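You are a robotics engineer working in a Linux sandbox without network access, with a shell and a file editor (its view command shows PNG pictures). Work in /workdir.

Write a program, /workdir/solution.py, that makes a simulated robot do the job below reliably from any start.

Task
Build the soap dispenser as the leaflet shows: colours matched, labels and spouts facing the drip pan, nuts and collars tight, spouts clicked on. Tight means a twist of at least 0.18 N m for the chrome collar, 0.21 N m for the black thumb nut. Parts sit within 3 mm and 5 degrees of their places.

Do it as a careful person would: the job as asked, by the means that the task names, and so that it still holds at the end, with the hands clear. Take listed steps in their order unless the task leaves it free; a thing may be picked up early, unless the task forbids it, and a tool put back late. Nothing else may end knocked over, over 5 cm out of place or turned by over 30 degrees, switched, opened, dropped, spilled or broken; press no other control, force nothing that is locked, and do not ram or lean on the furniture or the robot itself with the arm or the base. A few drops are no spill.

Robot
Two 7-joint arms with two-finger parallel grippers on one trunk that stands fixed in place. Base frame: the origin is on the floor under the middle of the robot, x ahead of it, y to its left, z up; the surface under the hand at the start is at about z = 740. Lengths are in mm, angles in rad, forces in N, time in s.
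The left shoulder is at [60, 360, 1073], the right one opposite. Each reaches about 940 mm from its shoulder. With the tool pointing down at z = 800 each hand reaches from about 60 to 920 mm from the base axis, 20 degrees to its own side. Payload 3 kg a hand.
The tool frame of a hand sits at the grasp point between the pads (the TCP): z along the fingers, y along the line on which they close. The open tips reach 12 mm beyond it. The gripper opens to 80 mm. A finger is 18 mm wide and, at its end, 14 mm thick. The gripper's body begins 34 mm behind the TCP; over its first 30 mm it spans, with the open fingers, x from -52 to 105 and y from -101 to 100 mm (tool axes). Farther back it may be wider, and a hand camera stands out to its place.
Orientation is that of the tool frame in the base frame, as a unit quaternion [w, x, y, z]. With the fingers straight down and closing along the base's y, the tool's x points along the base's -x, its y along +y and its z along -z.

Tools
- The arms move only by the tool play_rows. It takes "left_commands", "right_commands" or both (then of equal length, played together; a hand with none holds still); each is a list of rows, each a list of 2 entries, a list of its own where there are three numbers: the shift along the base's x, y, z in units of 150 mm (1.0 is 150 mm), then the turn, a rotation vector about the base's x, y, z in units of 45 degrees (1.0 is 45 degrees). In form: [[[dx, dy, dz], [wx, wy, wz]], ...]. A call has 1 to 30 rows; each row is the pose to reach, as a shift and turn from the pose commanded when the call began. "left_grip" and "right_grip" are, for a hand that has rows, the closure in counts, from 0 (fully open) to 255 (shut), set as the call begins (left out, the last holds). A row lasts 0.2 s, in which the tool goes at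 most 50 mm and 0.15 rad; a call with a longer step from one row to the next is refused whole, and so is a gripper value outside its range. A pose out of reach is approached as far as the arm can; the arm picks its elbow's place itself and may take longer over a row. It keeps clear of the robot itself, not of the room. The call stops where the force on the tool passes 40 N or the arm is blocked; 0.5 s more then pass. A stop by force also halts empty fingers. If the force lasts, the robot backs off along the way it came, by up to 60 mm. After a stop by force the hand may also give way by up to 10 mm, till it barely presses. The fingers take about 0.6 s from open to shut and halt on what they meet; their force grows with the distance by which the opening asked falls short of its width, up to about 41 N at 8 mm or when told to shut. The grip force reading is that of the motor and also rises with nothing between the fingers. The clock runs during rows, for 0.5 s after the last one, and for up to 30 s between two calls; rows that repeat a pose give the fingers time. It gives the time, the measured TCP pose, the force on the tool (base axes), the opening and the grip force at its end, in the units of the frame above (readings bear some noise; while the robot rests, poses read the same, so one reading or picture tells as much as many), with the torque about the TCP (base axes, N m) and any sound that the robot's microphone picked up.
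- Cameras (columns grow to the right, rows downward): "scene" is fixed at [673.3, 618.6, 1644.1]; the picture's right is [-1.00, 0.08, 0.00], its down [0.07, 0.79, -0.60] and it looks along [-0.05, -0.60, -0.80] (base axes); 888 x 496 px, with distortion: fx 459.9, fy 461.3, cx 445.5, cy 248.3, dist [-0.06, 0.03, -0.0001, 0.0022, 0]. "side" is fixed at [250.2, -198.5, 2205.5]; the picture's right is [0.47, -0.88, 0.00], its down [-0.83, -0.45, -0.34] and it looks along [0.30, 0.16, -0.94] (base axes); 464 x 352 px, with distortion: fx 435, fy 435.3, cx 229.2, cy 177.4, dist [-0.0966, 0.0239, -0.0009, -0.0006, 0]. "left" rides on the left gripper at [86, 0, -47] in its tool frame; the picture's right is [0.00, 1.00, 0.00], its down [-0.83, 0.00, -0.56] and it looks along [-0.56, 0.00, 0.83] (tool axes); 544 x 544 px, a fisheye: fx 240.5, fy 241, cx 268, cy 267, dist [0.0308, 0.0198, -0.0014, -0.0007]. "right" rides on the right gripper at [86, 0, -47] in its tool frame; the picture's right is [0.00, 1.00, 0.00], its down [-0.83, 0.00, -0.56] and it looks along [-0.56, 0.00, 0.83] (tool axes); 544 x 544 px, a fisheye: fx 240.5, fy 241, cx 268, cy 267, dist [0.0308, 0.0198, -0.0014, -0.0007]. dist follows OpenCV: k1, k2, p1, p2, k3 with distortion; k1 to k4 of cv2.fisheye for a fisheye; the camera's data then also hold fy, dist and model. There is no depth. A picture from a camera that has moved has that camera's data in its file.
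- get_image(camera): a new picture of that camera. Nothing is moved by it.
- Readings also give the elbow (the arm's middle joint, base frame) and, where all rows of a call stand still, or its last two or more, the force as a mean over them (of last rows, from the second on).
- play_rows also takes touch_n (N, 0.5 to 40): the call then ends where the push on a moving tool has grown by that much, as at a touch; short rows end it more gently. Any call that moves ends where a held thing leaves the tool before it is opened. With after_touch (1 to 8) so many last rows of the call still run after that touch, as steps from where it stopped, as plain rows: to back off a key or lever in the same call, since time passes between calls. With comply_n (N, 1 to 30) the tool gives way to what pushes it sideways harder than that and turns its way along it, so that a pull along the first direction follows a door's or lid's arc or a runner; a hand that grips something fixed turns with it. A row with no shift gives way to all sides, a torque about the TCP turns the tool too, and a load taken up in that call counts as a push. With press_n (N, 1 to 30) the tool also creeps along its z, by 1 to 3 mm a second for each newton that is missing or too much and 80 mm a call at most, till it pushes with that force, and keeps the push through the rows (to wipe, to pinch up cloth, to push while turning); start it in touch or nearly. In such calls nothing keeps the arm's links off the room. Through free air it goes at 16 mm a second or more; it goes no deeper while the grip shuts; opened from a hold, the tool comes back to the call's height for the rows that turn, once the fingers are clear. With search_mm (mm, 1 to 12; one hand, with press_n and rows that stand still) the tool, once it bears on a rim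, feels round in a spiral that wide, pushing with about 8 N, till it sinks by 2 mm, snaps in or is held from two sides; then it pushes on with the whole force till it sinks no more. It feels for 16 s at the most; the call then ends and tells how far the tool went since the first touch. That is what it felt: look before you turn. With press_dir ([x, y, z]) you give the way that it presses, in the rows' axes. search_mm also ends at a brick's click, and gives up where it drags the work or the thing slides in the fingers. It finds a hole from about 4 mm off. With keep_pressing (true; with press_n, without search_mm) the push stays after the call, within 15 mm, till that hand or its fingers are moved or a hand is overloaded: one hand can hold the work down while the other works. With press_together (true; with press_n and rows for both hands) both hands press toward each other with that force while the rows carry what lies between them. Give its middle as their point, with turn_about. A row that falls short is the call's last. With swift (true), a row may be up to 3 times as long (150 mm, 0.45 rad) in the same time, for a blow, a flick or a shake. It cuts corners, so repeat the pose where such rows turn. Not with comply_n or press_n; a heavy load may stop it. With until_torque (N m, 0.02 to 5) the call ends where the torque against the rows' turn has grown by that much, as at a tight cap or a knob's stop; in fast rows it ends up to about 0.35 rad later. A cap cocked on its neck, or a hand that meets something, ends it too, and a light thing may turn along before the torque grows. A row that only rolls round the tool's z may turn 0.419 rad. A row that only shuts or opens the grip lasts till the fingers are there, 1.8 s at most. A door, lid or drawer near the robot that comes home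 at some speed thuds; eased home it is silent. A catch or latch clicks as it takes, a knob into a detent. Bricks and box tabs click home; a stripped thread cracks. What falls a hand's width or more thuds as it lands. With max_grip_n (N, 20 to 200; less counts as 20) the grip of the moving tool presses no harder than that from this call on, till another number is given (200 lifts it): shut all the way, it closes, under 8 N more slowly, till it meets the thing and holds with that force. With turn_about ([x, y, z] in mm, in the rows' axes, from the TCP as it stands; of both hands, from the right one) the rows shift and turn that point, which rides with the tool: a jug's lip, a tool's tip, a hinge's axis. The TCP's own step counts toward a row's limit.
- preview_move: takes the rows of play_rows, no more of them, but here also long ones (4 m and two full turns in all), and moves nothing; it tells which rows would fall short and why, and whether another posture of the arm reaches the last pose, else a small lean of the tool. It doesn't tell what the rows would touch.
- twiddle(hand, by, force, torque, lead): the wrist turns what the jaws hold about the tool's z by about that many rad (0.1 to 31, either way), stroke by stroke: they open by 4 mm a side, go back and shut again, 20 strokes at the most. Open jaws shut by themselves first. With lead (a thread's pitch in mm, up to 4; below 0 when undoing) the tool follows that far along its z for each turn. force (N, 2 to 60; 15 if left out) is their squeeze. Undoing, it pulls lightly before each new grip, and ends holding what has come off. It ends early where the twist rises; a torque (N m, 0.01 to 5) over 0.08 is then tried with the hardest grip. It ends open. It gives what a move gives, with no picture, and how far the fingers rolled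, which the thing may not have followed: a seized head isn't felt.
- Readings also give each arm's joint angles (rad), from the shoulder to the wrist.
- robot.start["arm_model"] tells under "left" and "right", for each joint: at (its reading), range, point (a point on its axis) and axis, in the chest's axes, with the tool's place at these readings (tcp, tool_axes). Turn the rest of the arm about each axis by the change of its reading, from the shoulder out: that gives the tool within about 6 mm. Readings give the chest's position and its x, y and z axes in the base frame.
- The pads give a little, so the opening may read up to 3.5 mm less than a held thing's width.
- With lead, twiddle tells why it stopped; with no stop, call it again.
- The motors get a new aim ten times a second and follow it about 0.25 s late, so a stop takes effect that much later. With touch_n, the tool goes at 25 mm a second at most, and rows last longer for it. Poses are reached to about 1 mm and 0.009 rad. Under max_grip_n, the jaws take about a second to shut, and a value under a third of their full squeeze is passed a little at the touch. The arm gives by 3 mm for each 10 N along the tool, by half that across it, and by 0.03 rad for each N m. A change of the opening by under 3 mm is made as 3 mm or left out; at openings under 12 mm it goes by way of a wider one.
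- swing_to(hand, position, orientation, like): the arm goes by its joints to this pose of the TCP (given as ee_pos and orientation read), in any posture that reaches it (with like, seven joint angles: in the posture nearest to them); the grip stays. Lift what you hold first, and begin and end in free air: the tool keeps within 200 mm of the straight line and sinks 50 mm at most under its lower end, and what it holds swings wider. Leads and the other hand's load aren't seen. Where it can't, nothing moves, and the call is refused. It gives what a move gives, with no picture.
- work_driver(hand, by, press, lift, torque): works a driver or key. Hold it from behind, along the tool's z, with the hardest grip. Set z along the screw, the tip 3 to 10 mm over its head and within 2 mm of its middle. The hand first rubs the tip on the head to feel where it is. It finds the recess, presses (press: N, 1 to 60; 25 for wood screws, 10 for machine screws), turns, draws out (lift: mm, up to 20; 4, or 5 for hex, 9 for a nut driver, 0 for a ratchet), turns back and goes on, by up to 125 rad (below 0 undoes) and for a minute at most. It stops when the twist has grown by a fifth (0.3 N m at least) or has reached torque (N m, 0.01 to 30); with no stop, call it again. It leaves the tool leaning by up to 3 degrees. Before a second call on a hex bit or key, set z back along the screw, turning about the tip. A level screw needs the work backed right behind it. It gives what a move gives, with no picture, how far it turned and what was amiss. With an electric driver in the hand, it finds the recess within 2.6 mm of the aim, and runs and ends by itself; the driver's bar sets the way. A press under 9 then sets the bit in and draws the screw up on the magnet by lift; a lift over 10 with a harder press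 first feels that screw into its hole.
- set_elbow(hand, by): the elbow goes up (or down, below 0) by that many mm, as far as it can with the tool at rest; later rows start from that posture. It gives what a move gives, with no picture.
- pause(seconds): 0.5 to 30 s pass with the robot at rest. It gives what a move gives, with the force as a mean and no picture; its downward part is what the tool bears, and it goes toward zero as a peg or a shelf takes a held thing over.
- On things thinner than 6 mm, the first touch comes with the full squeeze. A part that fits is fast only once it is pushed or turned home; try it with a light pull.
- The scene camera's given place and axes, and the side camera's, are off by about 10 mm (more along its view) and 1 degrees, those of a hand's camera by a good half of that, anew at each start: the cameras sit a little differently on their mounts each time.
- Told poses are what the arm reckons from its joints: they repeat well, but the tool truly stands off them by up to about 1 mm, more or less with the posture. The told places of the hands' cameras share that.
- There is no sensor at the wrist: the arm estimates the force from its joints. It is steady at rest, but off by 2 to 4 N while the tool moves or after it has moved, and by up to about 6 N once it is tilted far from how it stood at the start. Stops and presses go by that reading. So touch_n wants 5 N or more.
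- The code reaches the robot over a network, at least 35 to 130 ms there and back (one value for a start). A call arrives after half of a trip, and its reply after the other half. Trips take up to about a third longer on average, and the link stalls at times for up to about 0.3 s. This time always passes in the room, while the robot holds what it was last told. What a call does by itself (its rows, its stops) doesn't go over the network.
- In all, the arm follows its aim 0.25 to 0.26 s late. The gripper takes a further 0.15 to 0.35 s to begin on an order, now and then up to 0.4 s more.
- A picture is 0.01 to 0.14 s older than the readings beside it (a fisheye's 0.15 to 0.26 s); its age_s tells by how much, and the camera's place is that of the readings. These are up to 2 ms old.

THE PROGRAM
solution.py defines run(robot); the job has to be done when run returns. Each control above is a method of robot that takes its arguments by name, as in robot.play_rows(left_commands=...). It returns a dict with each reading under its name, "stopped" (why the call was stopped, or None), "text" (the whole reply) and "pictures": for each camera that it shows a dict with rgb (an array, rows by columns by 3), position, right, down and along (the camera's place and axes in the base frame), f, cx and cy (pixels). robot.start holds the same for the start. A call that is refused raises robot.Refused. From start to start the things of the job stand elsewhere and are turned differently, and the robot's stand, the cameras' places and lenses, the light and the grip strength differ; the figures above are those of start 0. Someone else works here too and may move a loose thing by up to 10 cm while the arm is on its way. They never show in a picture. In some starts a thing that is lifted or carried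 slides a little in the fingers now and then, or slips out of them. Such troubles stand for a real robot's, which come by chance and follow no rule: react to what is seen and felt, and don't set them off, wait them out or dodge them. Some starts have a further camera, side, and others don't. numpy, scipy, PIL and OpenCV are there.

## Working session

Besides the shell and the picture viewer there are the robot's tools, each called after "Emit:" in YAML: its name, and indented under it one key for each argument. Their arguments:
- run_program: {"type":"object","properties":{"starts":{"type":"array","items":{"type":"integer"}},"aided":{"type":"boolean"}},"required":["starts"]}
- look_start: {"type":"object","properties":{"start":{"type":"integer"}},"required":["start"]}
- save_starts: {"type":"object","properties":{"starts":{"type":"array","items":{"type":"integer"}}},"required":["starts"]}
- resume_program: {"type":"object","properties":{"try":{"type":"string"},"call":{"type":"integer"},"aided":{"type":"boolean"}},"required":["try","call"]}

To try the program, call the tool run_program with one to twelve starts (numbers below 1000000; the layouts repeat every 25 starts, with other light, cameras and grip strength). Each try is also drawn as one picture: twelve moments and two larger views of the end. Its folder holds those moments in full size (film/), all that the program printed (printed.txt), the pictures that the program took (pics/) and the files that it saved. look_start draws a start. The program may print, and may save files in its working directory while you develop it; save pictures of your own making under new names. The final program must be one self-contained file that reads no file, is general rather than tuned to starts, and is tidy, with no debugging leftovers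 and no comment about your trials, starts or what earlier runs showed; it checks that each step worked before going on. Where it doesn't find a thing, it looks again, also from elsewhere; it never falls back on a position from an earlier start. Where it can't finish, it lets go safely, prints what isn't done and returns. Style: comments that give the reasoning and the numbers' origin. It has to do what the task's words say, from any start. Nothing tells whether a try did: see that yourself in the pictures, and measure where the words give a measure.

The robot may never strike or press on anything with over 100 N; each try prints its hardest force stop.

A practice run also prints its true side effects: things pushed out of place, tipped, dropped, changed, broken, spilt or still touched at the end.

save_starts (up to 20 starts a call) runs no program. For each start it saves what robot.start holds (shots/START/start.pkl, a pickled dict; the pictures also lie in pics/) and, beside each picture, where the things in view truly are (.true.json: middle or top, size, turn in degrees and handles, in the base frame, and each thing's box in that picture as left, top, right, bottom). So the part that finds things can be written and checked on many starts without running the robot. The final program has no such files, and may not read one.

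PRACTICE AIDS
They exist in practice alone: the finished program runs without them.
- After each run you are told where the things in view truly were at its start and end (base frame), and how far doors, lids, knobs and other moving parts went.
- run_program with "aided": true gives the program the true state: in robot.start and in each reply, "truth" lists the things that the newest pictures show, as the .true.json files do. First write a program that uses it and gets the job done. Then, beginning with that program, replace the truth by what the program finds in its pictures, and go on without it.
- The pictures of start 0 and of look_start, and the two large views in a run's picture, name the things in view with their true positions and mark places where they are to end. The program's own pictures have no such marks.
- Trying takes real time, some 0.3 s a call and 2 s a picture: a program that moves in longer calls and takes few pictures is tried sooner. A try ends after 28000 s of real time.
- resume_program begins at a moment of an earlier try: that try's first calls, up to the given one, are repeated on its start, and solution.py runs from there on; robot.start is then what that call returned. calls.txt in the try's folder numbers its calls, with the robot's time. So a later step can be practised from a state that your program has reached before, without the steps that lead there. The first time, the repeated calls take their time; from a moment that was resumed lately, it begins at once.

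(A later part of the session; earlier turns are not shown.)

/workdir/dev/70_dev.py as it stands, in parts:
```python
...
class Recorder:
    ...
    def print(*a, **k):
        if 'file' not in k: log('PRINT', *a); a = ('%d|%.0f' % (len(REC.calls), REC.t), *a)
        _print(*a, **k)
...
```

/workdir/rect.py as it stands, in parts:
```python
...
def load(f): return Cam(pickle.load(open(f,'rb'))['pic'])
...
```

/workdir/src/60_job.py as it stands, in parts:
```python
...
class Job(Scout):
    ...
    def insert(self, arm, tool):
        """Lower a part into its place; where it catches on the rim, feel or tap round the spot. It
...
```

```bash
cd /workdir && sed -n 120,162p runs/025_start127/log.txt | cut -c1-200; echo ======; sed -n 215,240p runs/025_start129/log.txt | cut -c1-200
```

```text
103|211     l play 8 783.0,9.6,879.8 d -0.6,-0.0,20.4 a0.3 F -2.0,1.3,-0.7 Mz0.12 j1.580 q0.6,1.2,-0.2,-0.0 g23.7/23 3 (left hand): the force on the tool changed by as much as w 
104|212     l play 7 783.4,9.9,879.0 d -0.2,0.3,19.6 a0.1 F -3.3,0.5,-1.7 Mz0.04 j1.576 q0.6,1.2,-0.2,-0.0 g23.7/23 3 (left hand): the force on the tool changed by as much as w 
105|214     l play 2 783.5,9.9,881.1 d 0.5,-0.7,-0.9 a0.2 F -1.9,-0.3,-2.9 Mz0.09 j1.576 q0.6,1.2,-0.2,-0.0 g23.7/23  
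106|216     l play 8 783.3,9.9,866.6 d 0.3,-0.7,7.2 a0.4 F -3.1,0.1,-0.5 Mz0.15 j1.574 q0.6,1.2,-0.2,-0.1 g23.7/23 8 (left hand): the force on the tool changed by as much as w 
107|217     l play 1 783.3,9.9,866.5 d 0.0,0.0,-0.1 a0.5 F -2.3,0.8,-0.5 Mz0.17 j1.583 q0.6,1.2,-0.2,-0.0 g36.6/0  
108|218     l play 6 783.7,10.0,931.4 d 0.4,0.1,-0.1 a0.0 F 0.7,0.7,-1.9 Mz0.22 j1.562 q0.6,1.1,-0.2,-0.0 g36.6/0  
109|218   fit verify gflask e0.66 d -0.6,0.3,-0.0 r -0.0,-0.1,-0.2 tru 0.4,0.7,-0.4 pic 29
109|218   label gflask 0.0,0.0,6.0,6.0,0.0,0.0,0.0,0.0
110|222     l play 14 713.1,11.0,854.0 d -0.0,0.1,0.2 a0.3 F -1.7,-1.1,-1.1 Mz0.10 j0.510 q0.4,0.9,0.1,-0.1 g79.5/0  
111|222   label gflask 1.6,12.5,0.0,0.0,0.0,0.0,0.0,0.0
111|222 PLAN oflask 800.0,312.2,803.8 t0  left lean 14>14 w24/44 final cost 4.3
112|228     l play 21 801.1,313.5,920.4 d -0.5,-0.1,0.1 a0.5 F -1.9,0.2,-2.1 Mz0.22 j-2.267 q-0.2,1.0,0.5,-0.2 g43.7/0  
113|228   fit approach oflask e0.75 d -0.0,-0.0,0.4 r 0.0,0.0,0.5 tru 0.0,-0.2,-1.1 pic 31
114|229     l play 1 801.5,313.7,912.6 d -0.0,0.1,-0.1 a0.3 F -2.7,-1.3,0.0 Mz0.19 j-2.267 q-0.2,1.0,0.5,-0.2 g43.7/0  
115|232     l play 12 801.4,313.9,855.3 d -0.1,0.3,-0.4 a0.2 F -0.6,-0.1,-1.2 Mz0.12 j-2.272 q-0.2,1.1,0.4,-0.2 g43.7/0  
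116|233     l play 1 801.4,314.0,855.6 d -0.0,0.1,0.3 a0.0 F -0.7,-0.2,-1.2 Mz0.11 j-2.272 q-0.2,1.1,0.4,-0.2 g23.3/23  
117|234     l play 1 801.2,314.2,869.7 d -0.2,0.2,-0.9 a0.0 F -1.2,-0.1,-2.2 Mz0.04 j-2.271 q-0.2,1.0,0.5,-0.2 g23.3/23  
118|235 ELBOW left 0.45>0.28 None
119|240     l play 24 781.7,-59.2,905.5 d 0.2,0.6,0.1 a0.4 F -1.8,0.2,-2.3 Mz0.09 j0.002 q0.5,1.0,0.0,0.0 g23.3/23  
120|240   fit check_hold oflask e0.55 d 0.3,0.4,0.5 r 0.2,-0.1,0.1 tru 0.4,0.1,-1.6 pic 32
120|240   fit check_hold oflask e0.48 d 0.4,0.3,3.8 r 0.0,-0.5,0.0 tru 0.2,0.2,-0.8 pic 32
120|240   fit check_hold oflask e0.15 d 0.5,-0.4,3.3 r -0.3,-0.4,0.0 tru 0.2,0.9,3.7 pic 32
120|240   fit check_hold oflask e0.10 d 1.2,-1.3,0.2 r -1.1,-1.2,-0.0 tru -0.6,1.8,10.8 pic 32
120|240   fit check_hold oflask e0.16 d 2.4,-2.0,-0.5 r -1.6,-2.1,2.9 tru -1.8,2.6,15.5 pic 32
120|240   base check_host e0.64 d -1.3,1.5 r-0.19 782.3,-59.4 pic 32
121|242     l play 1 781.3,-59.9,901.2 d -0.2,-0.1,-0.2 a0.3 F -2.3,-1.5,-2.3 Mz0.11 j0.007 q0.5,1.0,-0.0,-0.0 g23.3/23  
122|243     l play 3 781.9,-59.6,891.7 d 0.4,0.2,0.8 a0.4 F -2.2,-0.1,-0.8 Mz0.11 j0.005 q0.5,1.1,0.0,-0.0 g23.3/23  
123|246     l play 11 781.3,-59.9,867.8 d -0.2,-0.1,7.9 a0.2 F -1.6,-0.4,0.2 Mz0.18 j0.012 q0.5,1.1,0.0,-0.0 g23.3/23 10 (left hand): the force on the tool changed by as much as  
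124|247     l play 1 781.3,-59.9,867.7 d 0.0,0.0,-0.1 a0.0 F -1.8,-0.5,-0.5 Mz0.17 j0.012 q0.5,1.1,0.0,-0.0 g36.3/0  
125|249     l play 6 781.5,-59.9,932.8 d 0.2,-0.0,0.1 a0.3 F -2.3,-0.6,-1.6 Mz0.06 j0.012 q0.5,1.0,0.0,-0.0 g36.3/0  
126|249   fit verify oflask e0.60 d -1.1,0.6,0.1 r -0.2,0.1,0.1 tru 0.6,0.4,-0.5 pic 33
126|249   label oflask 0.7,5.8,0.0,0.0,0.0,0.0,0.0,0.0
126|249   label oflask 0.7,5.8,0.0,0.0,0.0,0.0,0.0,0.0
126|249 PLAN pflask 959.0,297.4,795.5 t0  left lean 35>35 w24/44 final cost 8.8
127|253     l play 11 956.2,298.2,913.3 d -0.0,0.5,0.0 a0.4 F -1.7,0.3,0.3 Mz-0.07 j-0.131 q0.1,1.2,-0.0,0.1 g43.3/0  
128|253   fit approach pflask e0.69 d -0.5,-1.1,-0.1 r -0.0,-0.0,-1.8 tru -0.4,0.7,-0.5 pic 34
129|254     l play 1 955.8,296.2,905.3 d 0.1,-0.5,0.1 a0.4 F -2.5,0.9,0.4 Mz-0.13 j-0.162 q0.1,1.2,-0.0,0.1 g43.3/0  
130|257     l play 12 955.6,296.2,847.5 d -0.2,-0.5,-0.7 a0.4 F -2.3,-1.1,-1.7 Mz0.06 j-0.164 q0.1,1.4,0.0,0.1 g43.3/0  
131|258     l play 1 955.8,296.4,847.6 d 0.2,0.2,0.1 a0.4 F -1.6,-0.4,-0.9 Mz-0.03 j-0.175 q0.1,1.4,0.0,0.1 g22.9/23  
132|259     l play 1 955.6,296.6,862.7 d -0.2,0.2,0.1 a0.0 F -0.8,0.0,-1.6 Mz-0.18 j-0.175 q0.1,1.3,0.0,0.1 g22.9/23  
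133|266     l play 27 781.2,-132.1,905.8 d -0.1,0.2,-0.2 a0.3 F -2.7,-1.0,0.3 Mz0.00 j0.265 q1.0,1.2,-0.6,0.4 g22.9/23  
134|266   fit check_hold pflask e0.84 d -0.2,-0.6,1.4 r -0.3,-0.3,-6.0 tru 0.7,1.4,-1.1 pic 35
134|266   fit check_hold pflask e0.82 d 0.4,-0.5,5.4 r -0.3,-0.5,-6.2 tru 0.1,1.3,-1.2 pic 35
======
174|363   fit check_hold oflask e0.35 d -0.1,1.0,-0.2 r 1.8,0.0,-0.1 tru 0.1,-1.0,5.5 pic 45
174|363   fit check_hold oflask e0.39 d -0.1,1.5,2.3 r 2.2,0.0,-0.1 tru 0.0,-1.5,7.0 pic 45
174|363   base check_host e0.72 d 0.6,-0.7 r-0.13 784.1,-60.9 pic 45
175|364     r play 1 784.5,-60.2,877.5 d 1.0,0.1,0.8 a0.3 F -0.4,1.5,-1.4 Mz0.05 j-1.182 q0.4,1.0,0.0,-0.0 g47.2/33  
176|365     r play 3 782.7,-60.7,866.3 d -0.8,-0.4,0.1 a0.4 F -2.8,-0.7,-2.1 Mz-0.35 j-1.169 q0.4,1.0,0.0,-0.0 g47.2/34  
177|368     r play 11 783.8,-60.2,849.2 d 0.3,0.1,14.0 a0.3 F 0.0,0.6,-1.4 Mz0.00 j-1.175 q0.4,1.1,0.0,-0.0 g47.2/33 9 (right hand): the force on the tool changed by as much as  
178|369     r play 5 783.7,-60.4,849.1 d 0.2,-0.1,13.9 a0.3 F 0.4,-0.2,-1.6 Mz0.00 j-1.175 q0.4,1.1,0.0,-0.0 g47.2/34 3 (right hand): the force on the tool changed by as much as  
179|370     r play 2 782.9,-61.0,852.3 d 0.5,-0.7,0.2 a0.5 F 2.4,1.4,-2.1 Mz-0.17 j-1.176 q0.4,1.0,0.0,-0.0 g47.2/33  
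180|371     r play 6 783.2,-59.9,848.8 d 0.8,0.4,13.6 a0.2 F -0.3,1.6,-1.2 Mz0.09 j-1.175 q0.4,1.1,0.0,-0.0 g47.2/33 4 (right hand): the force on the tool changed by as much as  
181|372     r play 5 783.2,-60.0,848.8 d 0.8,0.3,13.6 a0.2 F -0.7,1.8,-0.8 Mz0.05 j-1.175 q0.4,1.1,0.0,-0.0 g47.2/34 3 (right hand): the force on the tool changed by as much as  
182|373     r play 2 782.7,-60.3,852.0 d -0.3,0.9,0.2 a0.4 F -0.1,3.8,-2.3 Mz-0.01 j-1.169 q0.4,1.0,0.0,-0.0 g47.2/34  
183|374     r play 6 782.6,-60.7,849.1 d -0.4,0.5,13.9 a0.2 F -1.2,2.6,1.0 Mz-0.04 j-1.171 q0.4,1.0,0.0,-0.0 g47.2/33 3 (right hand): the force on the tool changed by as much as  
184|376     r play 5 783.1,-60.5,849.1 d 0.1,0.7,13.9 a0.2 F -2.1,2.8,1.2 Mz-0.03 j-1.171 q0.4,1.1,0.0,-0.0 g47.2/34 3 (right hand): the force on the tool changed by as much as  
185|377     r play 2 783.3,-60.8,851.7 d -0.8,0.4,-0.4 a0.2 F -1.0,3.9,-1.2 Mz-0.15 j-1.175 q0.4,1.0,0.0,-0.0 g47.2/33  
186|378     r play 6 783.9,-60.9,849.0 d -0.2,0.3,13.8 a0.2 F 0.8,2.9,-0.4 Mz-0.17 j-1.173 q0.4,1.1,0.0,-0.0 g47.2/33 3 (right hand): the force on the tool changed by as much as  
187|379     r play 5 783.9,-61.2,849.0 d -0.2,0.0,13.8 a0.4 F 0.6,2.8,-1.4 Mz-0.27 j-1.180 q0.4,1.1,0.0,-0.0 g47.2/33 3 (right hand): the force on the tool changed by as much as  
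188|380     r play 2 784.0,-60.1,851.4 d -0.6,0.2,-0.6 a0.4 F -1.9,4.9,-1.5 Mz-0.26 j-1.169 q0.4,1.1,0.0,-0.0 g47.2/33  
189|381     r play 6 784.2,-60.4,849.0 d -0.4,-0.1,13.8 a0.2 F -1.8,2.0,-1.5 Mz-0.18 j-1.169 q0.4,1.1,0.0,-0.0 g47.2/33 3 (right hand): the force on the tool changed by as much as  
190|382     r play 5 784.2,-60.5,849.0 d -0.4,-0.2,13.8 a0.2 F -2.3,1.8,-1.0 Mz-0.19 j-1.169 q0.4,1.1,0.0,-0.0 g47.2/33 3 (right hand): the force on the tool changed by as much as  
191|383     r play 2 784.0,-60.2,851.8 d -0.1,-0.9,-0.2 a0.4 F -4.8,1.0,-1.2 Mz-0.13 j-1.168 q0.4,1.1,0.0,-0.0 g47.2/33  
192|384     r play 6 783.8,-60.3,849.0 d -0.3,-1.0,13.8 a0.4 F -2.1,1.7,-1.2 Mz-0.17 j-1.168 q0.4,1.1,0.0,-0.0 g47.2/33 3 (right hand): the force on the tool changed by as much as  
193|385     r play 5 783.4,-60.4,849.0 d -0.7,-1.1,13.8 a0.3 F -2.7,2.1,-1.4 Mz-0.21 j-1.168 q0.4,1.0,0.0,-0.0 g47.2/34 3 (right hand): the force on the tool changed by as much as  
194|386     r play 2 784.0,-59.6,852.0 d 1.0,-0.3,-0.0 a0.2 F -1.2,-1.6,-1.9 Mz-0.24 j-1.171 q0.4,1.1,0.0,-0.0 g47.2/33  
195|388     r play 6 783.9,-59.4,849.1 d 0.9,-0.1,13.9 a0.3 F 0.1,1.1,-0.6 Mz-0.17 j-1.168 q0.4,1.1,0.0,-0.0 g47.2/33 3 (right hand): the force on the tool changed by as much as  
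196|389     r play 5 783.6,-59.7,849.0 d 0.6,-0.4,13.8 a0.3 F -1.5,1.3,-0.1 Mz-0.07 j-1.171 q0.4,1.0,0.0,-0.0 g47.2/34 3 (right hand): the force on the tool changed by as much as  
197|390     r play 2 782.3,-60.2,852.1 d 0.7,1.2,0.1 a0.6 F 2.2,3.0,-1.6 Mz-0.23 j-1.171 q0.4,1.0,0.0,-0.0 g47.2/34  
```

```bash
cd /workdir && sed -n 162,180p runs/025_start127/log.txt | cut -c1-200; echo ======; sed -n 200,215p runs/025_start129/log.txt | cut -c1-200; echo; sed -n 280,312p runs/025_start129/log.txt | grep -v 'check_hold' | cut -c1-200; cat dev/pics.py
```

```text
134|266   fit check_hold pflask e0.82 d 0.4,-0.5,5.4 r -0.3,-0.5,-6.2 tru 0.1,1.3,-1.2 pic 35
134|266   fit check_hold pflask e0.40 d -0.4,-0.5,-0.2 r -0.2,0.2,-6.1 tru 0.9,1.3,8.4 pic 35
134|266   fit check_hold pflask e0.39 d -0.5,-0.5,-1.4 r -0.2,0.3,-6.2 tru 1.0,1.3,13.7 pic 35
134|266   fit check_hold pflask e0.37 d -0.6,-0.5,-0.6 r -0.2,0.5,-6.2 tru 1.2,1.2,16.8 pic 35
134|266   base check_host e0.68 d -0.5,0.3 r-0.27 783.1,-60.6 pic 35
135|267     l play 1 781.7,-132.4,901.7 d 0.1,-0.2,1.1 a0.4 F -0.9,0.0,-0.5 Mz-0.08 j0.424 q1.0,1.2,-0.7,0.4 g22.9/23  
136|268     l play 3 781.6,-132.5,889.6 d -0.0,-0.3,-0.5 a0.4 F -2.5,-0.2,-2.1 Mz-0.04 j0.429 q1.0,1.2,-0.7,0.4 g22.9/23  
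137|270     l play 11 781.7,-132.8,884.0 d 0.1,-0.6,24.9 a0.3 F -0.1,-0.1,-0.7 Mz0.04 j0.424 q1.0,1.2,-0.6,0.4 g22.9/23 5 (left hand): the force on the tool changed by as much as w 
138|271     l play 9 782.1,-133.2,884.2 d 0.5,-1.0,25.1 a0.2 F -2.1,-0.6,0.3 Mz-0.12 j0.438 q1.0,1.2,-0.7,0.4 g22.9/23 3 (left hand): the force on the tool changed by as much as w 
139|272     l play 2 780.2,-130.7,887.6 d -0.3,1.5,0.4 a0.3 F -1.6,0.2,-1.1 Mz-0.14 j0.417 q1.0,1.2,-0.6,0.4 g22.9/23  
140|273     l play 10 779.9,-131.8,886.4 d -0.6,0.4,27.3 a0.3 F 0.0,-0.7,-0.2 Mz0.00 j0.421 q1.0,1.2,-0.6,0.4 g22.9/23 3 (left hand): the force on the tool changed by as much as w 
141|274     l play 10 780.2,-131.8,886.3 d -0.3,0.4,27.2 a0.4 F -2.1,-0.4,-1.1 Mz-0.03 j0.422 q1.0,1.2,-0.6,0.4 g22.9/23 3 (left hand): the force on the tool changed by as much as w 
142|275     l play 2 781.1,-133.3,889.4 d 0.0,-0.2,0.1 a0.4 F -1.8,0.6,0.4 Mz-0.09 j0.436 q1.0,1.2,-0.6,0.4 g22.9/23  
143|277     l play 11 781.4,-132.7,884.0 d 0.3,0.4,24.9 a0.5 F -1.8,-0.1,0.8 Mz0.00 j0.436 q1.0,1.2,-0.6,0.4 g22.9/23 4 (left hand): the force on the tool changed by as much as w 
144|278     l play 9 781.6,-133.1,883.8 d 0.5,0.0,24.7 a0.2 F -0.7,-1.2,0.3 Mz-0.01 j0.438 q1.0,1.2,-0.6,0.4 g22.9/23 4 (left hand): the force on the tool changed by as much as w 
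145|279     l play 2 781.1,-132.5,886.6 d -1.1,0.6,-0.2 a0.6 F -3.9,-1.1,-2.2 Mz0.06 j0.431 q1.0,1.2,-0.6,0.4 g22.9/23  
146|280     l play 10 782.1,-133.3,885.9 d -0.1,-0.2,26.8 a0.4 F -0.7,-0.4,-2.9 Mz-0.03 j0.435 q1.0,1.2,-0.6,0.4 g22.9/23 3 (left hand): the force on the tool changed by as much as w 
147|281     l play 2 781.7,-131.8,888.9 d -1.0,0.4,0.0 a0.3 F -1.4,-0.2,-2.3 Mz0.05 j0.433 q1.0,1.2,-0.6,0.4 g22.9/23  
148|283     l play 10 782.3,-132.6,883.8 d -0.4,-0.4,24.7 a0.6 F -0.9,-1.1,-0.2 Mz-0.05 j0.435 q1.0,1.2,-0.6,0.4 g22.9/24 4 (left hand): the force on the tool changed by as much as w 
======
164|343     r play 10 680.7,127.2,904.6 d 0.3,-0.4,0.6 a0.3 F -0.8,1.1,-1.9 Mz-0.31 j-2.850 q0.4,1.1,0.5,-0.4 g79.9/0  
165|343 SEARCH inspect 1s oflask 683.0,129.9,803.5 t0 e0.70 tru -1.0,0.1,-0.5
165|343 LABEL gtile 0.0,0.0,0.0,0.0,0.0,0.0,0.0,0.0
165|343 PLAN oflask 683.0,129.9,803.5 t0  right lean 0>0 w48/64 final cost 0.4
166|346 ELBOW right 0.48>0.27 None
167|352     r play 30 682.6,130.1,896.3 d -0.4,0.1,0.1 a0.2 F -1.1,2.1,0.2 Mz0.06 j0.621 q0.8,1.1,-0.2,0.2 g64.1/0  
168|352   fit approach oflask e0.69 d -0.1,-0.1,-0.0 r -0.0,0.0,0.3 tru -0.9,0.2,-0.5 pic 44
169|353     r play 1 683.2,130.4,889.1 d 0.3,0.5,0.9 a0.3 F -1.2,0.9,-0.7 Mz0.11 j0.620 q0.8,1.1,-0.2,0.2 g64.1/0  
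170|356     r play 12 682.8,129.7,830.1 d -0.1,-0.2,-1.1 a0.2 F -0.4,2.0,0.1 Mz0.11 j0.613 q0.8,1.2,-0.2,0.2 g64.1/0  
171|358     r play 1 682.8,129.7,830.2 d 0.0,0.0,0.1 a0.1 F -0.6,1.5,-0.3 Mz0.15 j0.613 q0.8,1.2,-0.2,0.2 g47.3/34  
172|358     r play 1 682.7,129.6,844.6 d -0.1,-0.1,-0.6 a0.0 F -3.0,2.7,-1.7 Mz0.21 j0.595 q0.8,1.1,-0.2,0.2 g47.3/34  
173|363     r play 19 783.1,-60.2,881.4 d -0.4,0.1,0.7 a0.3 F 0.1,1.2,-0.4 Mz0.09 j-1.182 q0.4,1.0,0.0,-0.0 g47.2/33  
174|363   fit check_hold oflask e0.52 d -0.2,-0.1,-0.9 r -0.7,0.2,-0.1 tru 0.1,0.1,-5.8 pic 45
174|363   fit check_hold oflask e0.53 d -0.2,-0.0,-1.7 r -0.7,0.1,-0.1 tru 0.1,0.1,-1.0 pic 45
174|363   fit check_hold oflask e0.58 d -0.1,-0.1,1.3 r 0.1,0.1,-0.0 tru 0.1,0.1,-0.0 pic 45
174|363   fit check_hold oflask e0.35 d -0.1,1.0,-0.2 r 1.8,0.0,-0.1 tru 0.1,-1.0,5.5 pic 45

232|445 LET_GO 
232|445 INSPECT oflask
233|450     l play 16 520.0,669.0,1030.0 d 0.0,-1.0,0.0 a0.2 F -0.3,1.9,-1.6 Mz0.11 j-0.630 q0.0,0.1,-0.6,0.1 g79.9/0  
234|453 STRAIGHTEN left -0.5,0.1,-0.1,2.1,0.0,1.0,-0.6 None
235|457     r play 17 680.6,127.5,904.0 d 0.0,0.3,0.1 a0.3 F 1.0,-0.8,-1.3 Mz-0.19 j1.815 q0.5,1.1,0.3,-0.3 g79.9/0  
237|463     r play 28 680.6,127.2,904.0 d 0.0,-0.0,0.1 a0.3 F -1.8,2.5,-1.6 Mz-0.09 j-1.737 q0.3,1.1,0.7,-0.7 g79.9/0  
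239|464 ELBOW right 0.74>0.47 None
240|467     r play 10 680.1,127.2,903.9 d -0.5,-0.0,-0.0 a0.2 F -0.7,-1.1,-1.5 Mz-0.10 j-2.812 q0.4,1.1,0.6,-0.6 g79.9/0  
241|467 SEARCH inspect 2s oflask 683.0,129.1,803.6 t0 e0.71 tru 0.0,-0.1,-0.6
241|467 LABEL gtile 0.0,0.0,0.0,0.0,0.0,0.0,0.0,0.0
241|467 PLAN oflask 683.0,129.1,803.6 t0  right lean 0>0 w24/44 final cost 1.4
242|470 ELBOW right 0.60>0.42 None
244|478     r play 32 682.7,129.2,917.5 d -0.3,0.1,-0.8 a0.2 F -1.0,0.3,-0.3 Mz-0.13 j1.178 q0.7,1.0,-0.2,0.1 g43.9/0  
245|478   fit approach oflask e0.70 d -0.2,0.0,0.1 r -0.0,0.0,0.7 tru 0.2,-0.1,-0.7 pic 54
246|479     r play 1 683.3,128.6,911.0 d 0.5,-0.6,0.5 a0.2 F -0.8,2.4,1.1 Mz-0.10 j1.154 q0.8,1.0,-0.2,0.2 g43.9/0  
247|482     r play 12 682.9,129.1,853.6 d 0.1,-0.1,0.1 a0.5 F -2.3,0.4,-0.8 Mz-0.22 j1.148 q0.8,1.1,-0.2,0.2 g43.9/0  
248|483     r play 1 682.8,129.0,853.3 d -0.1,-0.1,-0.3 a0.1 F -2.2,0.4,-0.8 Mz-0.21 j1.148 q0.8,1.1,-0.2,0.2 g23.2/34  
249|484     r play 1 682.5,129.5,868.4 d -0.3,0.5,0.1 a0.0 F -1.0,1.1,0.8 Mz-0.07 j1.150 q0.8,1.1,-0.2,0.2 g23.2/34  
250|489     r play 19 784.1,-59.7,902.9 d 0.4,-0.2,-0.7 a0.1 F -0.1,0.8,0.0 Mz-0.10 j-0.648 q0.4,1.0,0.0,-0.0 g23.2/34  
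251|489   base check_host e0.62 d 0.3,-1.3 r-0.21 783.8,-60.8 pic 55
252|491     r play 1 783.7,-59.1,900.1 d 0.0,0.4,0.5 a0.1 F -1.1,1.3,-0.9 Mz-0.14 j-0.648 q0.4,1.0,0.0,-0.0 g23.2/34  
253|492     r play 3 783.9,-59.5,888.4 d 0.2,-0.0,-0.7 a0.1 F -0.2,0.7,-0.8 Mz0.05 j-0.648 q0.4,1.0,0.0,-0.0 g23.2/33  
254|494     r play 11 783.2,-60.2,865.3 d -0.5,-0.7,7.2 a0.1 F -0.7,-0.6,2.0 Mz-0.16 j-0.646 q0.4,1.0,0.0,-0.0 g23.2/34 11 (right hand): the force on the tool changed by as much as 
255|496     r play 1 783.2,-60.2,865.2 d -0.0,-0.0,-0.1 a0.0 F -0.7,-0.1,1.7 Mz-0.15 j-0.646 q0.4,1.0,0.0,-0.0 g36.4/0  
256|497     r play 6 783.5,-59.7,930.5 d 0.3,0.5,0.3 a0.0 F -0.5,1.7,-2.5 Mz-0.21 j-0.646 q0.4,1.0,0.0,-0.0 g36.4/0  
257|497   fit verify oflask e0.70 d -0.1,-0.2,0.0 r 0.1,0.0,0.6 tru -0.5,-0.2,-0.6 pic 56
257|497   label oflask 0.0,0.0,3.4,3.4,0.0,0.0,0.0,0.0
258|501     r play 12 519.3,-529.9,1029.7 d -0.7,-0.2,-0.3 a0.3 F -0.6,0.7,-0.7 Mz-0.09 j-0.321 q-0.0,-0.1,-0.3,-0.0 g36.4/0  
# python dev/pics.py run:pic[+n][,..] ...  -> v/a.png (pictures by their index in the log)
import sys,glob,os,cv2,numpy as np
ims=[]; size=int(os.environ.get('S',380))
for a in sys.argv[1:]:
    run,calls=a.split(':'); fs=sorted(glob.glob(f'/workdir/runs/{run}/pics/*.png'),key=lambda f:int(os.path.basename(f).split('_')[0])); fs=[f for f in fs if not os.path.basename(f).startswith('000')]
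    for c in calls.split(','):
        c,n=map(int,(c.split('+')+['1'])[:2])
        for k in range(c,c+n):
            im=cv2.resize(cv2.imread(fs[k])[20:470,47:497],(size,size),interpolation=cv2.INTER_AREA); cv2.putText(im,'%s %d'%(run[9:],k),(3,14),0,.5,(0,255,255),1); ims.append(im)
w=1520//size
while len(ims)%w: ims.append(ims[0]*0)
cv2.imwrite('/workdir/v/a.png',np.vstack([np.hstack(ims[k:k+w]) for k in range(0,len(ims),w)]))
```

```bash
cd /workdir && cat src/20_parts.py
```

```text
# --------------------------------------------------------------------------------------------
# The kit. Sizes were measured in close-up pictures. A part's frame has z up and x away from the
# drip pan, as it sits in the dispenser.
# --------------------------------------------------------------------------------------------

TABLE, MAT = 740.0, 8.0                    # the table's height (from the task), the mat's thickness
PITCH, POSTS = 72.0, 130.0                 # from the middle pocket to the next, and to a post
POCKETS = {"green": PITCH, "orange": 0.0, "purple": -PITCH}      # as on the leaflet

# Where the kit's holders keep its parts, in the mat's frame.
HOLDERS = {"bar": [(123, 0, 12)], "tile": [(-120, y, 0) for y in (205, 275, 345)], "pump": [(110, y, 94) for y in (-230, -285, -340)]}

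# Rows of points on a flask's label and on a tile's lettering; and the four turns that leave the
# part's outline as it is, but not its label.
LABELS = {"flask": (np.array([[(-24.5, y, z) for y in np.linspace(-10, 10, 7)] for z in np.linspace(38, 71, 9)]),
                    np.array([turn(Z, 90 * k) for k in range(4)])),
          "tile": (np.array([[(-2.0, y, z) for y in np.linspace(-16, 16, 33)] for z in (17, 18, 19)]),
                   np.array([np.eye(4)] + [about((0, 0, 14), turn(axis, 180)) for axis in (Z, X, Y)]))}

# By how much a threaded part turns and sinks till it is tight, the thread's pitch, the TCP's height over
# the tight part (the pads then cover it from first to last), its width, and the twist asked for (N m).
THREADS = {"nut": types.SimpleNamespace(turn=2200, sink=9.4, pitch=1.5, height=16, width=27, twist=0.21),
           "collar": types.SimpleNamespace(turn=730, sink=5.5, pitch=2.75, height=18, width=34, twist=0.18)}


def hand_solids(gap):
    """The gripper in its tool frame: fingers (the first four solids), body, camera and wrist."""
    s = Shape()
    for side in (np.eye(4), turn(Z, 180)):
        s.block((-9, gap / 2, -7), (9, gap / 2 + 14.5, 12.25), frame=side)
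        s.block((-10.5, gap / 2 + 1, -36), (10.5, gap / 2 + 26, -7), frame=side)
    s.block((-22, -102, -110), (22, 102, -34))
    s.block((-52, -17, -78), (-22, 17, -42))
    s.block((-45, -45, -210), (45, 45, -105), is_round=True)
    s.block((22, -17, -80), (105, 17, -47))
    return s.solids


def pads_shape():
    """The outline of the two black pads at full opening, as the hand's camera sees it."""
    s = Shape(1)
    for side in (1, -1):
        corners = np.array([(8.8, 43, 9.5), (8.8, 49.6, 9.5), (8.8, 49.6, -4.95),
                            (-10.35, 49.6, -4.95), (-10.35, 43, -4.95)]) * (1, side, 1)
        for a, b in zip(corners, corners[1:]):
            s.line(a + unit(b - a), b - unit(b - a), X - Z, Z - X)
    return s


def mat_shape():
    s = Shape(12)
    s.box((-160, -390, -MAT), (160, 390, 0), foot=False)
    return s


def bench_shape():
    """In the mat's frame: the table, the mat, and what is fixed on and beside it."""
    s = Shape()
    s.block((-194, -594, -60), (420, 594, -MAT))
    s.block((-160, -390, -MAT), (160, 390, 0))
    s.block((90, -368, 90), (130, -202, 94))                     # the pump rack
    for y in (-368, -206):
        s.block((90, y, 0), (130, y + 4, 90))
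    for y in (205, 275, 345):                                    # tile holders
        s.block((-125, y - 25, 0), (-115, y + 25, 9))
    for y in (-100, 100):                                        # the bar's rests
        s.block((105, y - 5, 0), (141, y + 5, 12))
    for y in (-215, -280, -345):                                 # pegs
        s.block((22, y - 3, 0), (28, y + 3, 9), is_round=True)
    s.block((72, 426, -MAT), (360, 610, 70))                     # the tub of cloths
    s.block((95, 440, 70), (330, 595, 85))
    s.block((-600, -700, -60), (-165, -605, 600))                # the wall to the robot's right
    return s


def leaflet_shape():
    """An A3 sheet on a stand that slopes by 60 degrees, with 10 mm to spare at each side."""
    s = Shape(12)
    s.box((0, -220, -5), (305, 220, 1), frame=turn(Y, -60))
    s.block((-5, -220, 0), (5, 220, 8))
    return s


def base_shape():
    s = Shape(5)
    s.box((-100.4, -146.2, -12), (31.1, 146.2, 0), 1, crease=False)
    for y in POCKETS.values():
        for k in range(4):
            wall = shift(0, y, 0) @ turn(Z, 90 * k)
            s.block((25, -27.6, 0), (27.6, 27.6, 20.5), frame=wall)      # its flared lip shows no sharp edge
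        for x in (-40, -32):                                     # the walls of the tile's slot
            s.block((x, y - 25, 0), (x + 2, y + 25, 10))
    for k, (u, v) in enumerate([(24.5, 96), (96, 24.5)] * 2):                    # the rim round the pan
        s.block((u, -v, 0), (u + 2, v, 5), frame=shift(-70, 0, 0) @ turn(Z, 90 * k))
    for y in (-POSTS, POSTS):
        s.spacing = 4
        s.cylinder(8, 0, 90, centre=(0, y), ends=(1,))
        s.spacing = 2
        s.cylinder(4, 90, 107, 0.5, centre=(0, y), ends=(1,))
    return s


def bar_shape():
    s = Shape(5)
    s.box((-21, -145, 0), (21, 145, 5), 0.3, solid=False)
    s.spacing = 3
    for y in POCKETS.values():
        s.ring(13, 5, 1, -1, centre=(0, y))
    for y in (-POSTS, POSTS):
        s.ring(4.2, 5, 1, -1, centre=(0, y))
    for x in (-21, 13):
        s.block((x, -145, 0), (x + 8, 145, 5))
    for y0, y1 in ((-145, -85.5), (-58.5, -13.5), (13.5, 58.5), (85.5, 145)):
        s.block((-13, y0, 0), (13, y1, 5))
    return s


def pan_shape():
    """Its short ends have their points closer together: they alone tell where it is along its length."""
    s = Shape()
    s.block((-23.5, -95, 0), (23.5, 95, 4), 1)
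    for k, (u, v) in enumerate([(23.5, 95), (95, 23.5)] * 2):
        R, s.spacing = turn(Z, 90 * k), 2 if k % 2 else 4
        s.block((u - 2.5, -v, 0), (u, v, 14), 1, R)
        for x, z, side, up, radius in ((u - 1, 13.2, X, Z, 1), (u - 1, 1, X, -Z, 1), (u - 2.5, 14.2, -X, Z, 0)):
            s.line(place(R, (x, 5.5 - v, z)), place(R, (x, v - 5.5, z)), place(R, side), up, radius, crease=not radius)
    return s


def grid_shape():
    s = Shape(6)
    for x in np.linspace(-18, 18, 5):
        s.box((x - 1.5, -87, 0), (x + 1.5, 87, 8), foot=abs(x) > 17)
    s.spacing = 2
    for y in (-91, -2, 87):
        s.box((-19.5, y, 0), (19.5, y + 4, 8), foot=y != -2)
    s.box((-2, -12, 8), (2, 12, 20), foot=False)
    return s


def tile_shape():
    s = Shape(2)
    s.box((-2, -22, 0), (2, 22, 28), 0.5, crease=False)
    return s


def flask_shape():
    """Its corners, its foot and its shoulder are each rounded by another radius."""
    s = Shape(3)
    s.block((-24, -24, 0), (24, 24, 90), 5)
    for R in (turn(Z, 90 * k) for k in range(4)):
        for a, b, face, radius in (((17, 17, 3), (17, 17, 84), Y, 7), ((22, -17, 2), (22, 17, 2), -Z, 2), ((19, -17, 85), (19, 17, 85), Z, 5)):
            s.line(place(R, a), place(R, b), place(R, X), place(R, face), radius, crease=False)
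    s.spacing = 2
    s.cylinder(12, 90, 111, 0.7, ends=(1,))
    s.ring(8.5, 111, 1, -1)
    return s


def pump_shape():
    """The origin is under the flange."""
    s = Shape(1.5)
    s.cylinder(4, 11, 31, 0.5, ends=(1,))
    s.cylinder(7, 2, 11, 0.5, ends=(1,))
    s.cylinder(12, 0, 2, 0.3)
    s.spacing = 3
    s.cylinder(7.5, -26, 0, ends=(-1,))
    s.cylinder(2.5, -90, -26, ends=())
    return s


class CollarShape(Shape):
    """Chrome shows only where it mirrors the room and not the mat, which is on the face that is up.
    Where that is its round side, the room is drawn out into streaks along the axis."""

    def __init__(self):
        super().__init__(2)
        self.block((-17, -17, 0), (17, 17, 17), 1, is_round=True)
        self.ring(16, 18, 1)
        self.ring(7.6, 18, 1, -1)
        self.flipped, self.lying = Shape(2), Shape(2)
        self.flipped.ring(16.5, 0, -1)
        self.flipped.ring(14, 0, -1, -1)
        self.lying.ring(14, 0, -1, -1)
        self.lying.ring(8, 18, 1, -1)
        for k, out in enumerate(np.array([turn(Z, 7.5 * k)[:3, 0] for k in range(48)])):
            self.lying.add(16.7 * out + np.outer((0, 18), Z), np.cross(Z, out), out, out)
            if k % 2:
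                self.lying.line(17 * out + 3 * Z, 17 * out + 15 * Z, out, out)

    def contour(self, T, eye):
        return (super() if T[2, 2] > 0.6 else self.flipped if T[2, 2] < -0.6 else self.lying).contour(T, eye)


def nut_shape():
    """A knurled disc on a hub."""
    s = Shape(2)
    s.cylinder(8.7, 0, 4, ends=(-1,))
    s.cylinder(13.1, 4, 16.2, 0.5)
    s.ring(4.2, 16.2, 1, -1)
    s.ring(4.2, 0, -1, -1)
    return s


def spout_shape():
    s = Shape(2)
    s.cylinder(11.5, 0, 23.2, 1)
    s.ring(4.5, 0, -1, -1)
    s.box((-57.5, -3.8, -3.3), (-10, 3.8, 3.3), 0.7, shift(0, 0, 19.2) @ turn(Y, -4.2), crease=False)
    return s


class Kind:
    """What is known of a kind of part.

    entry: how far over its place it can first catch on a rim. fold: in how many turns about z it
    is the same part (0: in any turn); looks: the same for its outline alone. lying: the turns that
    bring it to rest in other ways than upright. seen: the evidence that it has to reach, which is
    more than other things of the kit give for its shape.
    """

    def __init__(self, name, shape, entry=0.0, fold=1, looks=None, tone=None, lying=(), seen=0.3):
        self.name, self.shape, self.entry, self.fold, self.tone, self.seen = name, shape, entry, fold, tone, seen
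        self.looks = fold if looks is None else looks
        self.label, self.likes = LABELS.get(name, (None, np.eye(4)[None]))
        self.skin = shape.solids.skin(3 if np.ptp(shape.edges[:, :3]) < 350 else 40)
        self.middle = (self.skin.min(0) + self.skin.max(0)) / 2
        self.radius = np.linalg.norm(self.skin - self.middle, axis=1).max()
        self.rests = [self.resting(R) for R in (np.eye(4), *lying)]
        self.stands = name not in ("tile", "pump")               # these need a holder to stay upright
        # Outside its holder a pump can only lie, but a tile that drops straight may stay on its edge.
        self.unheld = {"tile": self.rests[:3], "pump": self.rests[1:]}.get(name, self.rests)

    def resting(self, R):
        """The pose that is turned so and has its lowest point at height 0."""
        return shift(0, 0, -place(R, self.skin)[:, 2].min()) @ R

    def nearest_rest(self, T):
        """The way of resting that is nearest to a pose, be it turned about its z to a like outline."""
        spins = np.arange(self.looks) * 360 / self.looks if self.looks else [heading(T[2]) - 90]
        return max((rest @ turn(Z, -spin) for rest in self.rests for spin in spins), key=lambda rest: rest[2, :3] @ T[2, :3])

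    def levelled(self, T):
        """The pose, tipped about the part's middle onto its nearest side."""
        return about(place(T, self.middle), swing((T @ inverse(self.nearest_rest(T)))[:3, 2], Z)) @ T


KINDS = {kind.name: kind for kind in (
    Kind("leaflet", leaflet_shape()),
    Kind("base", base_shape()),
    Kind("pan", pan_shape(), 5, 2, seen=0.55),
    Kind("grid", grid_shape(), 10.5, 2, seen=0.37),
    Kind("tile", tile_shape(), 8, 1, 2, lying=[turn(Y, 90), turn(Y, -90), turn(Y, 180)]),
    Kind("flask", flask_shape(), 21, 1, 4, lying=[turn(X, 90)]),
    Kind("bar", bar_shape(), 21, 2, seen=0.5),
    Kind("nut", nut_shape(), 3.5, 0, tone="black", lying=[turn(X, 90), turn(X, 180)]),
    Kind("pump", pump_shape(), 26, 0, lying=[turn(X, 84)]),
    Kind("collar", CollarShape(), 9, 0, lying=[turn(X, 90), turn(X, 180)], seen=0.5),
    # On its side a spout rests on its cylinder and the tip of its arm; upside down, on its top.
    Kind("spout", spout_shape(), 11, lying=[turn(Y, -8) @ turn(X, 90), turn(Y, -8) @ turn(X, -90), turn(X, 180)]))}
```

```bash
cd /workdir && cat dev/rec.py; cat > /tmp/a.py <<'E'
import sys; sys.path.insert(0,'/workdir/dev')
import pickle, numpy as np
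r=pickle.load(open('/workdir/runs/025_start127/rec.pkl','rb'))
for k,(n,a,q) in enumerate(r['calls']):
    if n=='get_image' and 120<k<200:
        t=[t for t in q['truth'] if 'flask' in t['name']]
        print(k+1, [c['rgb'] for c in q['pictures'].values()], [(x['name'],np.round(x['centre'],1).tolist(),x.get('turn'),x.get('yaw'),x.get('tilt')) for x in t if 'purple' in x['name']])
print(t[0])
for f in r['fits']:
    if f[2] in (34,35,36): print(f[0],f[2],round(f[5],2),np.round(f[4][:3,3],1),round(np.degrees(np.arctan2(f[4][1,0],f[4][0,0])),1),round(np.degrees(np.arctan2(f[3][1,0],f[3][0,0])),1))
E
python /tmp/a.py; python dev/pics.py 025_start127:34,35,36,37
```

```text
import os; os.chdir('/workdir')
exec(open('/workdir/dev/env.py').read().replace('[1-5]*','[1-6]*'))
class Replay:
    """gives the recorded replies in order"""
    class Refused(Exception): pass
    def __init__(s,name):
        s.d=pickle.load(open(glob.glob(f'runs/{name}/rec.pkl')[0],'rb')); s.start=s.d['start']; s.k=0
        s.files=[f for f in sorted(glob.glob(f'runs/{name}/pics/*.png'),key=lambda f:int(os.path.basename(f).split('_')[0])) if not os.path.basename(f).startswith('000')]
    def reply(s,k):
        r=s.d['calls'][k][2]
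        if isinstance(r,dict) and r.get('pictures'): r=dict(r,pictures={c:dict(p,rgb=cv2.imread(s.files[p['rgb']])[...,::-1] if isinstance(p['rgb'],int) else cv2.imdecode(p['rgb'],1)) for c,p in r['pictures'].items()})
        return r
    def __getattr__(s,name):
        def call(**k):
            while s.d['calls'][s.k][0]!=name: s.k+=1
            s.k+=1; return s.reply(s.k-1)
        return call
class Run:
    """views of a recorded run, with the cameras calibrated afresh"""
    def __init__(s,name):
        s.r=r=Replay(name); s.job=j=Job(r); s.w=j.world; s.fits=r.d['fits']; s.pics=[]; rd=dict(r.start); s.cache={}
        for k,(n,kw,q) in enumerate(r.d['calls']):
            if n=='get_image': s.pics.append((k,kw['camera'],dict(rd)))
            elif isinstance(q,dict): rd.update(q)
        f=f'runs/{name}/cal.pkl'
        if os.path.exists(f) and not os.environ.get('RECAL'):
            cams,s.w.mat.T,s.base=pickle.load(open(f,'rb'))
            for a,c in zip(j.arms,cams): a.camera.__dict__.update(c)
        else:
            j.search_table=lambda v:None; j.travel=lambda *a,**k:None; cnt=itertools.count()
            j.look=lambda arm,T=None,gap=None:s.view(next(cnt)); j.begin(); s.base=s.w.base.T
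            pickle.dump(([a.camera.__dict__ for a in j.arms],s.w.mat.T,s.base),open(f,'wb'))
    def view(s,n):
        if n not in s.cache:
            k,h,rd=s.pics[n]; s.job.readings.update(rd); arm=s.job.arms[h=='right']; s.cache[n]=arm.view=View(s.r.reply(k)['pictures'][h],arm.camera,arm.told,arm.gap)
        return s.cache[n]
    def truth(s,n): return s.r.d['calls'][s.pics[n][0]][2].get('truth')
    def state(s,fit):
        for p,T in zip(s.w.parts,fit[6]): p.T=T
        return s.w.parts[fit[1]],s.view(fit[2])
126 [33] [('purple flask', [958.0, 297.0, 795.0], None, -84.0, 0)]
128 [34] [('purple flask', [958.0, 297.0, 795.0], None, -84.0, 0)]
134 [35] [('purple flask', [784.0, -132.0, 854.0], None, -89.0, 0)]
176 [36] [('purple flask', [960.0, 297.0, 820.0], None, -80.0, 1)]
182 [37] [('purple flask', [959.0, 297.0, 795.0], None, -79.0, 0)]
185 [38] [('purple flask', [959.0, 297.0, 795.0], None, -79.0, 0)]
187 [39] [('purple flask', [959.0, 297.0, 795.0], None, -79.0, 0)]
189 [40] [('purple flask', [959.0, 297.0, 795.0], None, -79.0, 0)]
192 [41] [('purple flask', [959.0, 297.0, 795.0], None, -79.0, 0)]
194 [42] [('purple flask', [959.0, 297.0, 795.0], None, -79.0, 0)]
197 [43] [('purple flask', [959.0, 297.0, 795.0], None, -79.0, 0)]
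199 [44] [('purple flask', [959.0, 297.0, 795.0], None, -79.0, 0)]
{'name': 'green flask', 'centre': [783.0, 12.0, 815.0], 'size': [48.0, 48.0, 111.0], 'yaw': -89.0, 'tilt': 0, 'foot_top_z': [760.0, 871.0]}
approach 34 0.69 [958.5 296.2 740. ] 5.7 7.5
check_hold 35 0.84 [ 783.3 -133.7  799.6] -5.8 0.3
check_hold 35 0.82 [ 784.1 -133.6  799.7] -5.9 0.3
check_hold 35 0.4 [ 782.6 -133.5  790.1] -5.9 0.3
check_hold 35 0.39 [ 782.4 -133.4  784.8] -5.9 0.3
check_hold 35 0.37 [ 782.1 -133.3  781.7] -5.9 0.3
check_hold 36 0.74 [959.8 297.3 765.3] 5.8 5.7
check_hold 36 0.68 [956.6 297.  765. ] 5.7 5.7
check_hold 36 0.39 [953.6 296.4 765.5] -3.2 5.7
check_hold 36 0.21 [960.9 295.  752.8] 3.0 5.7
check_hold 36 0.25 [956.3 297.1 748. ] 5.7 5.7
```

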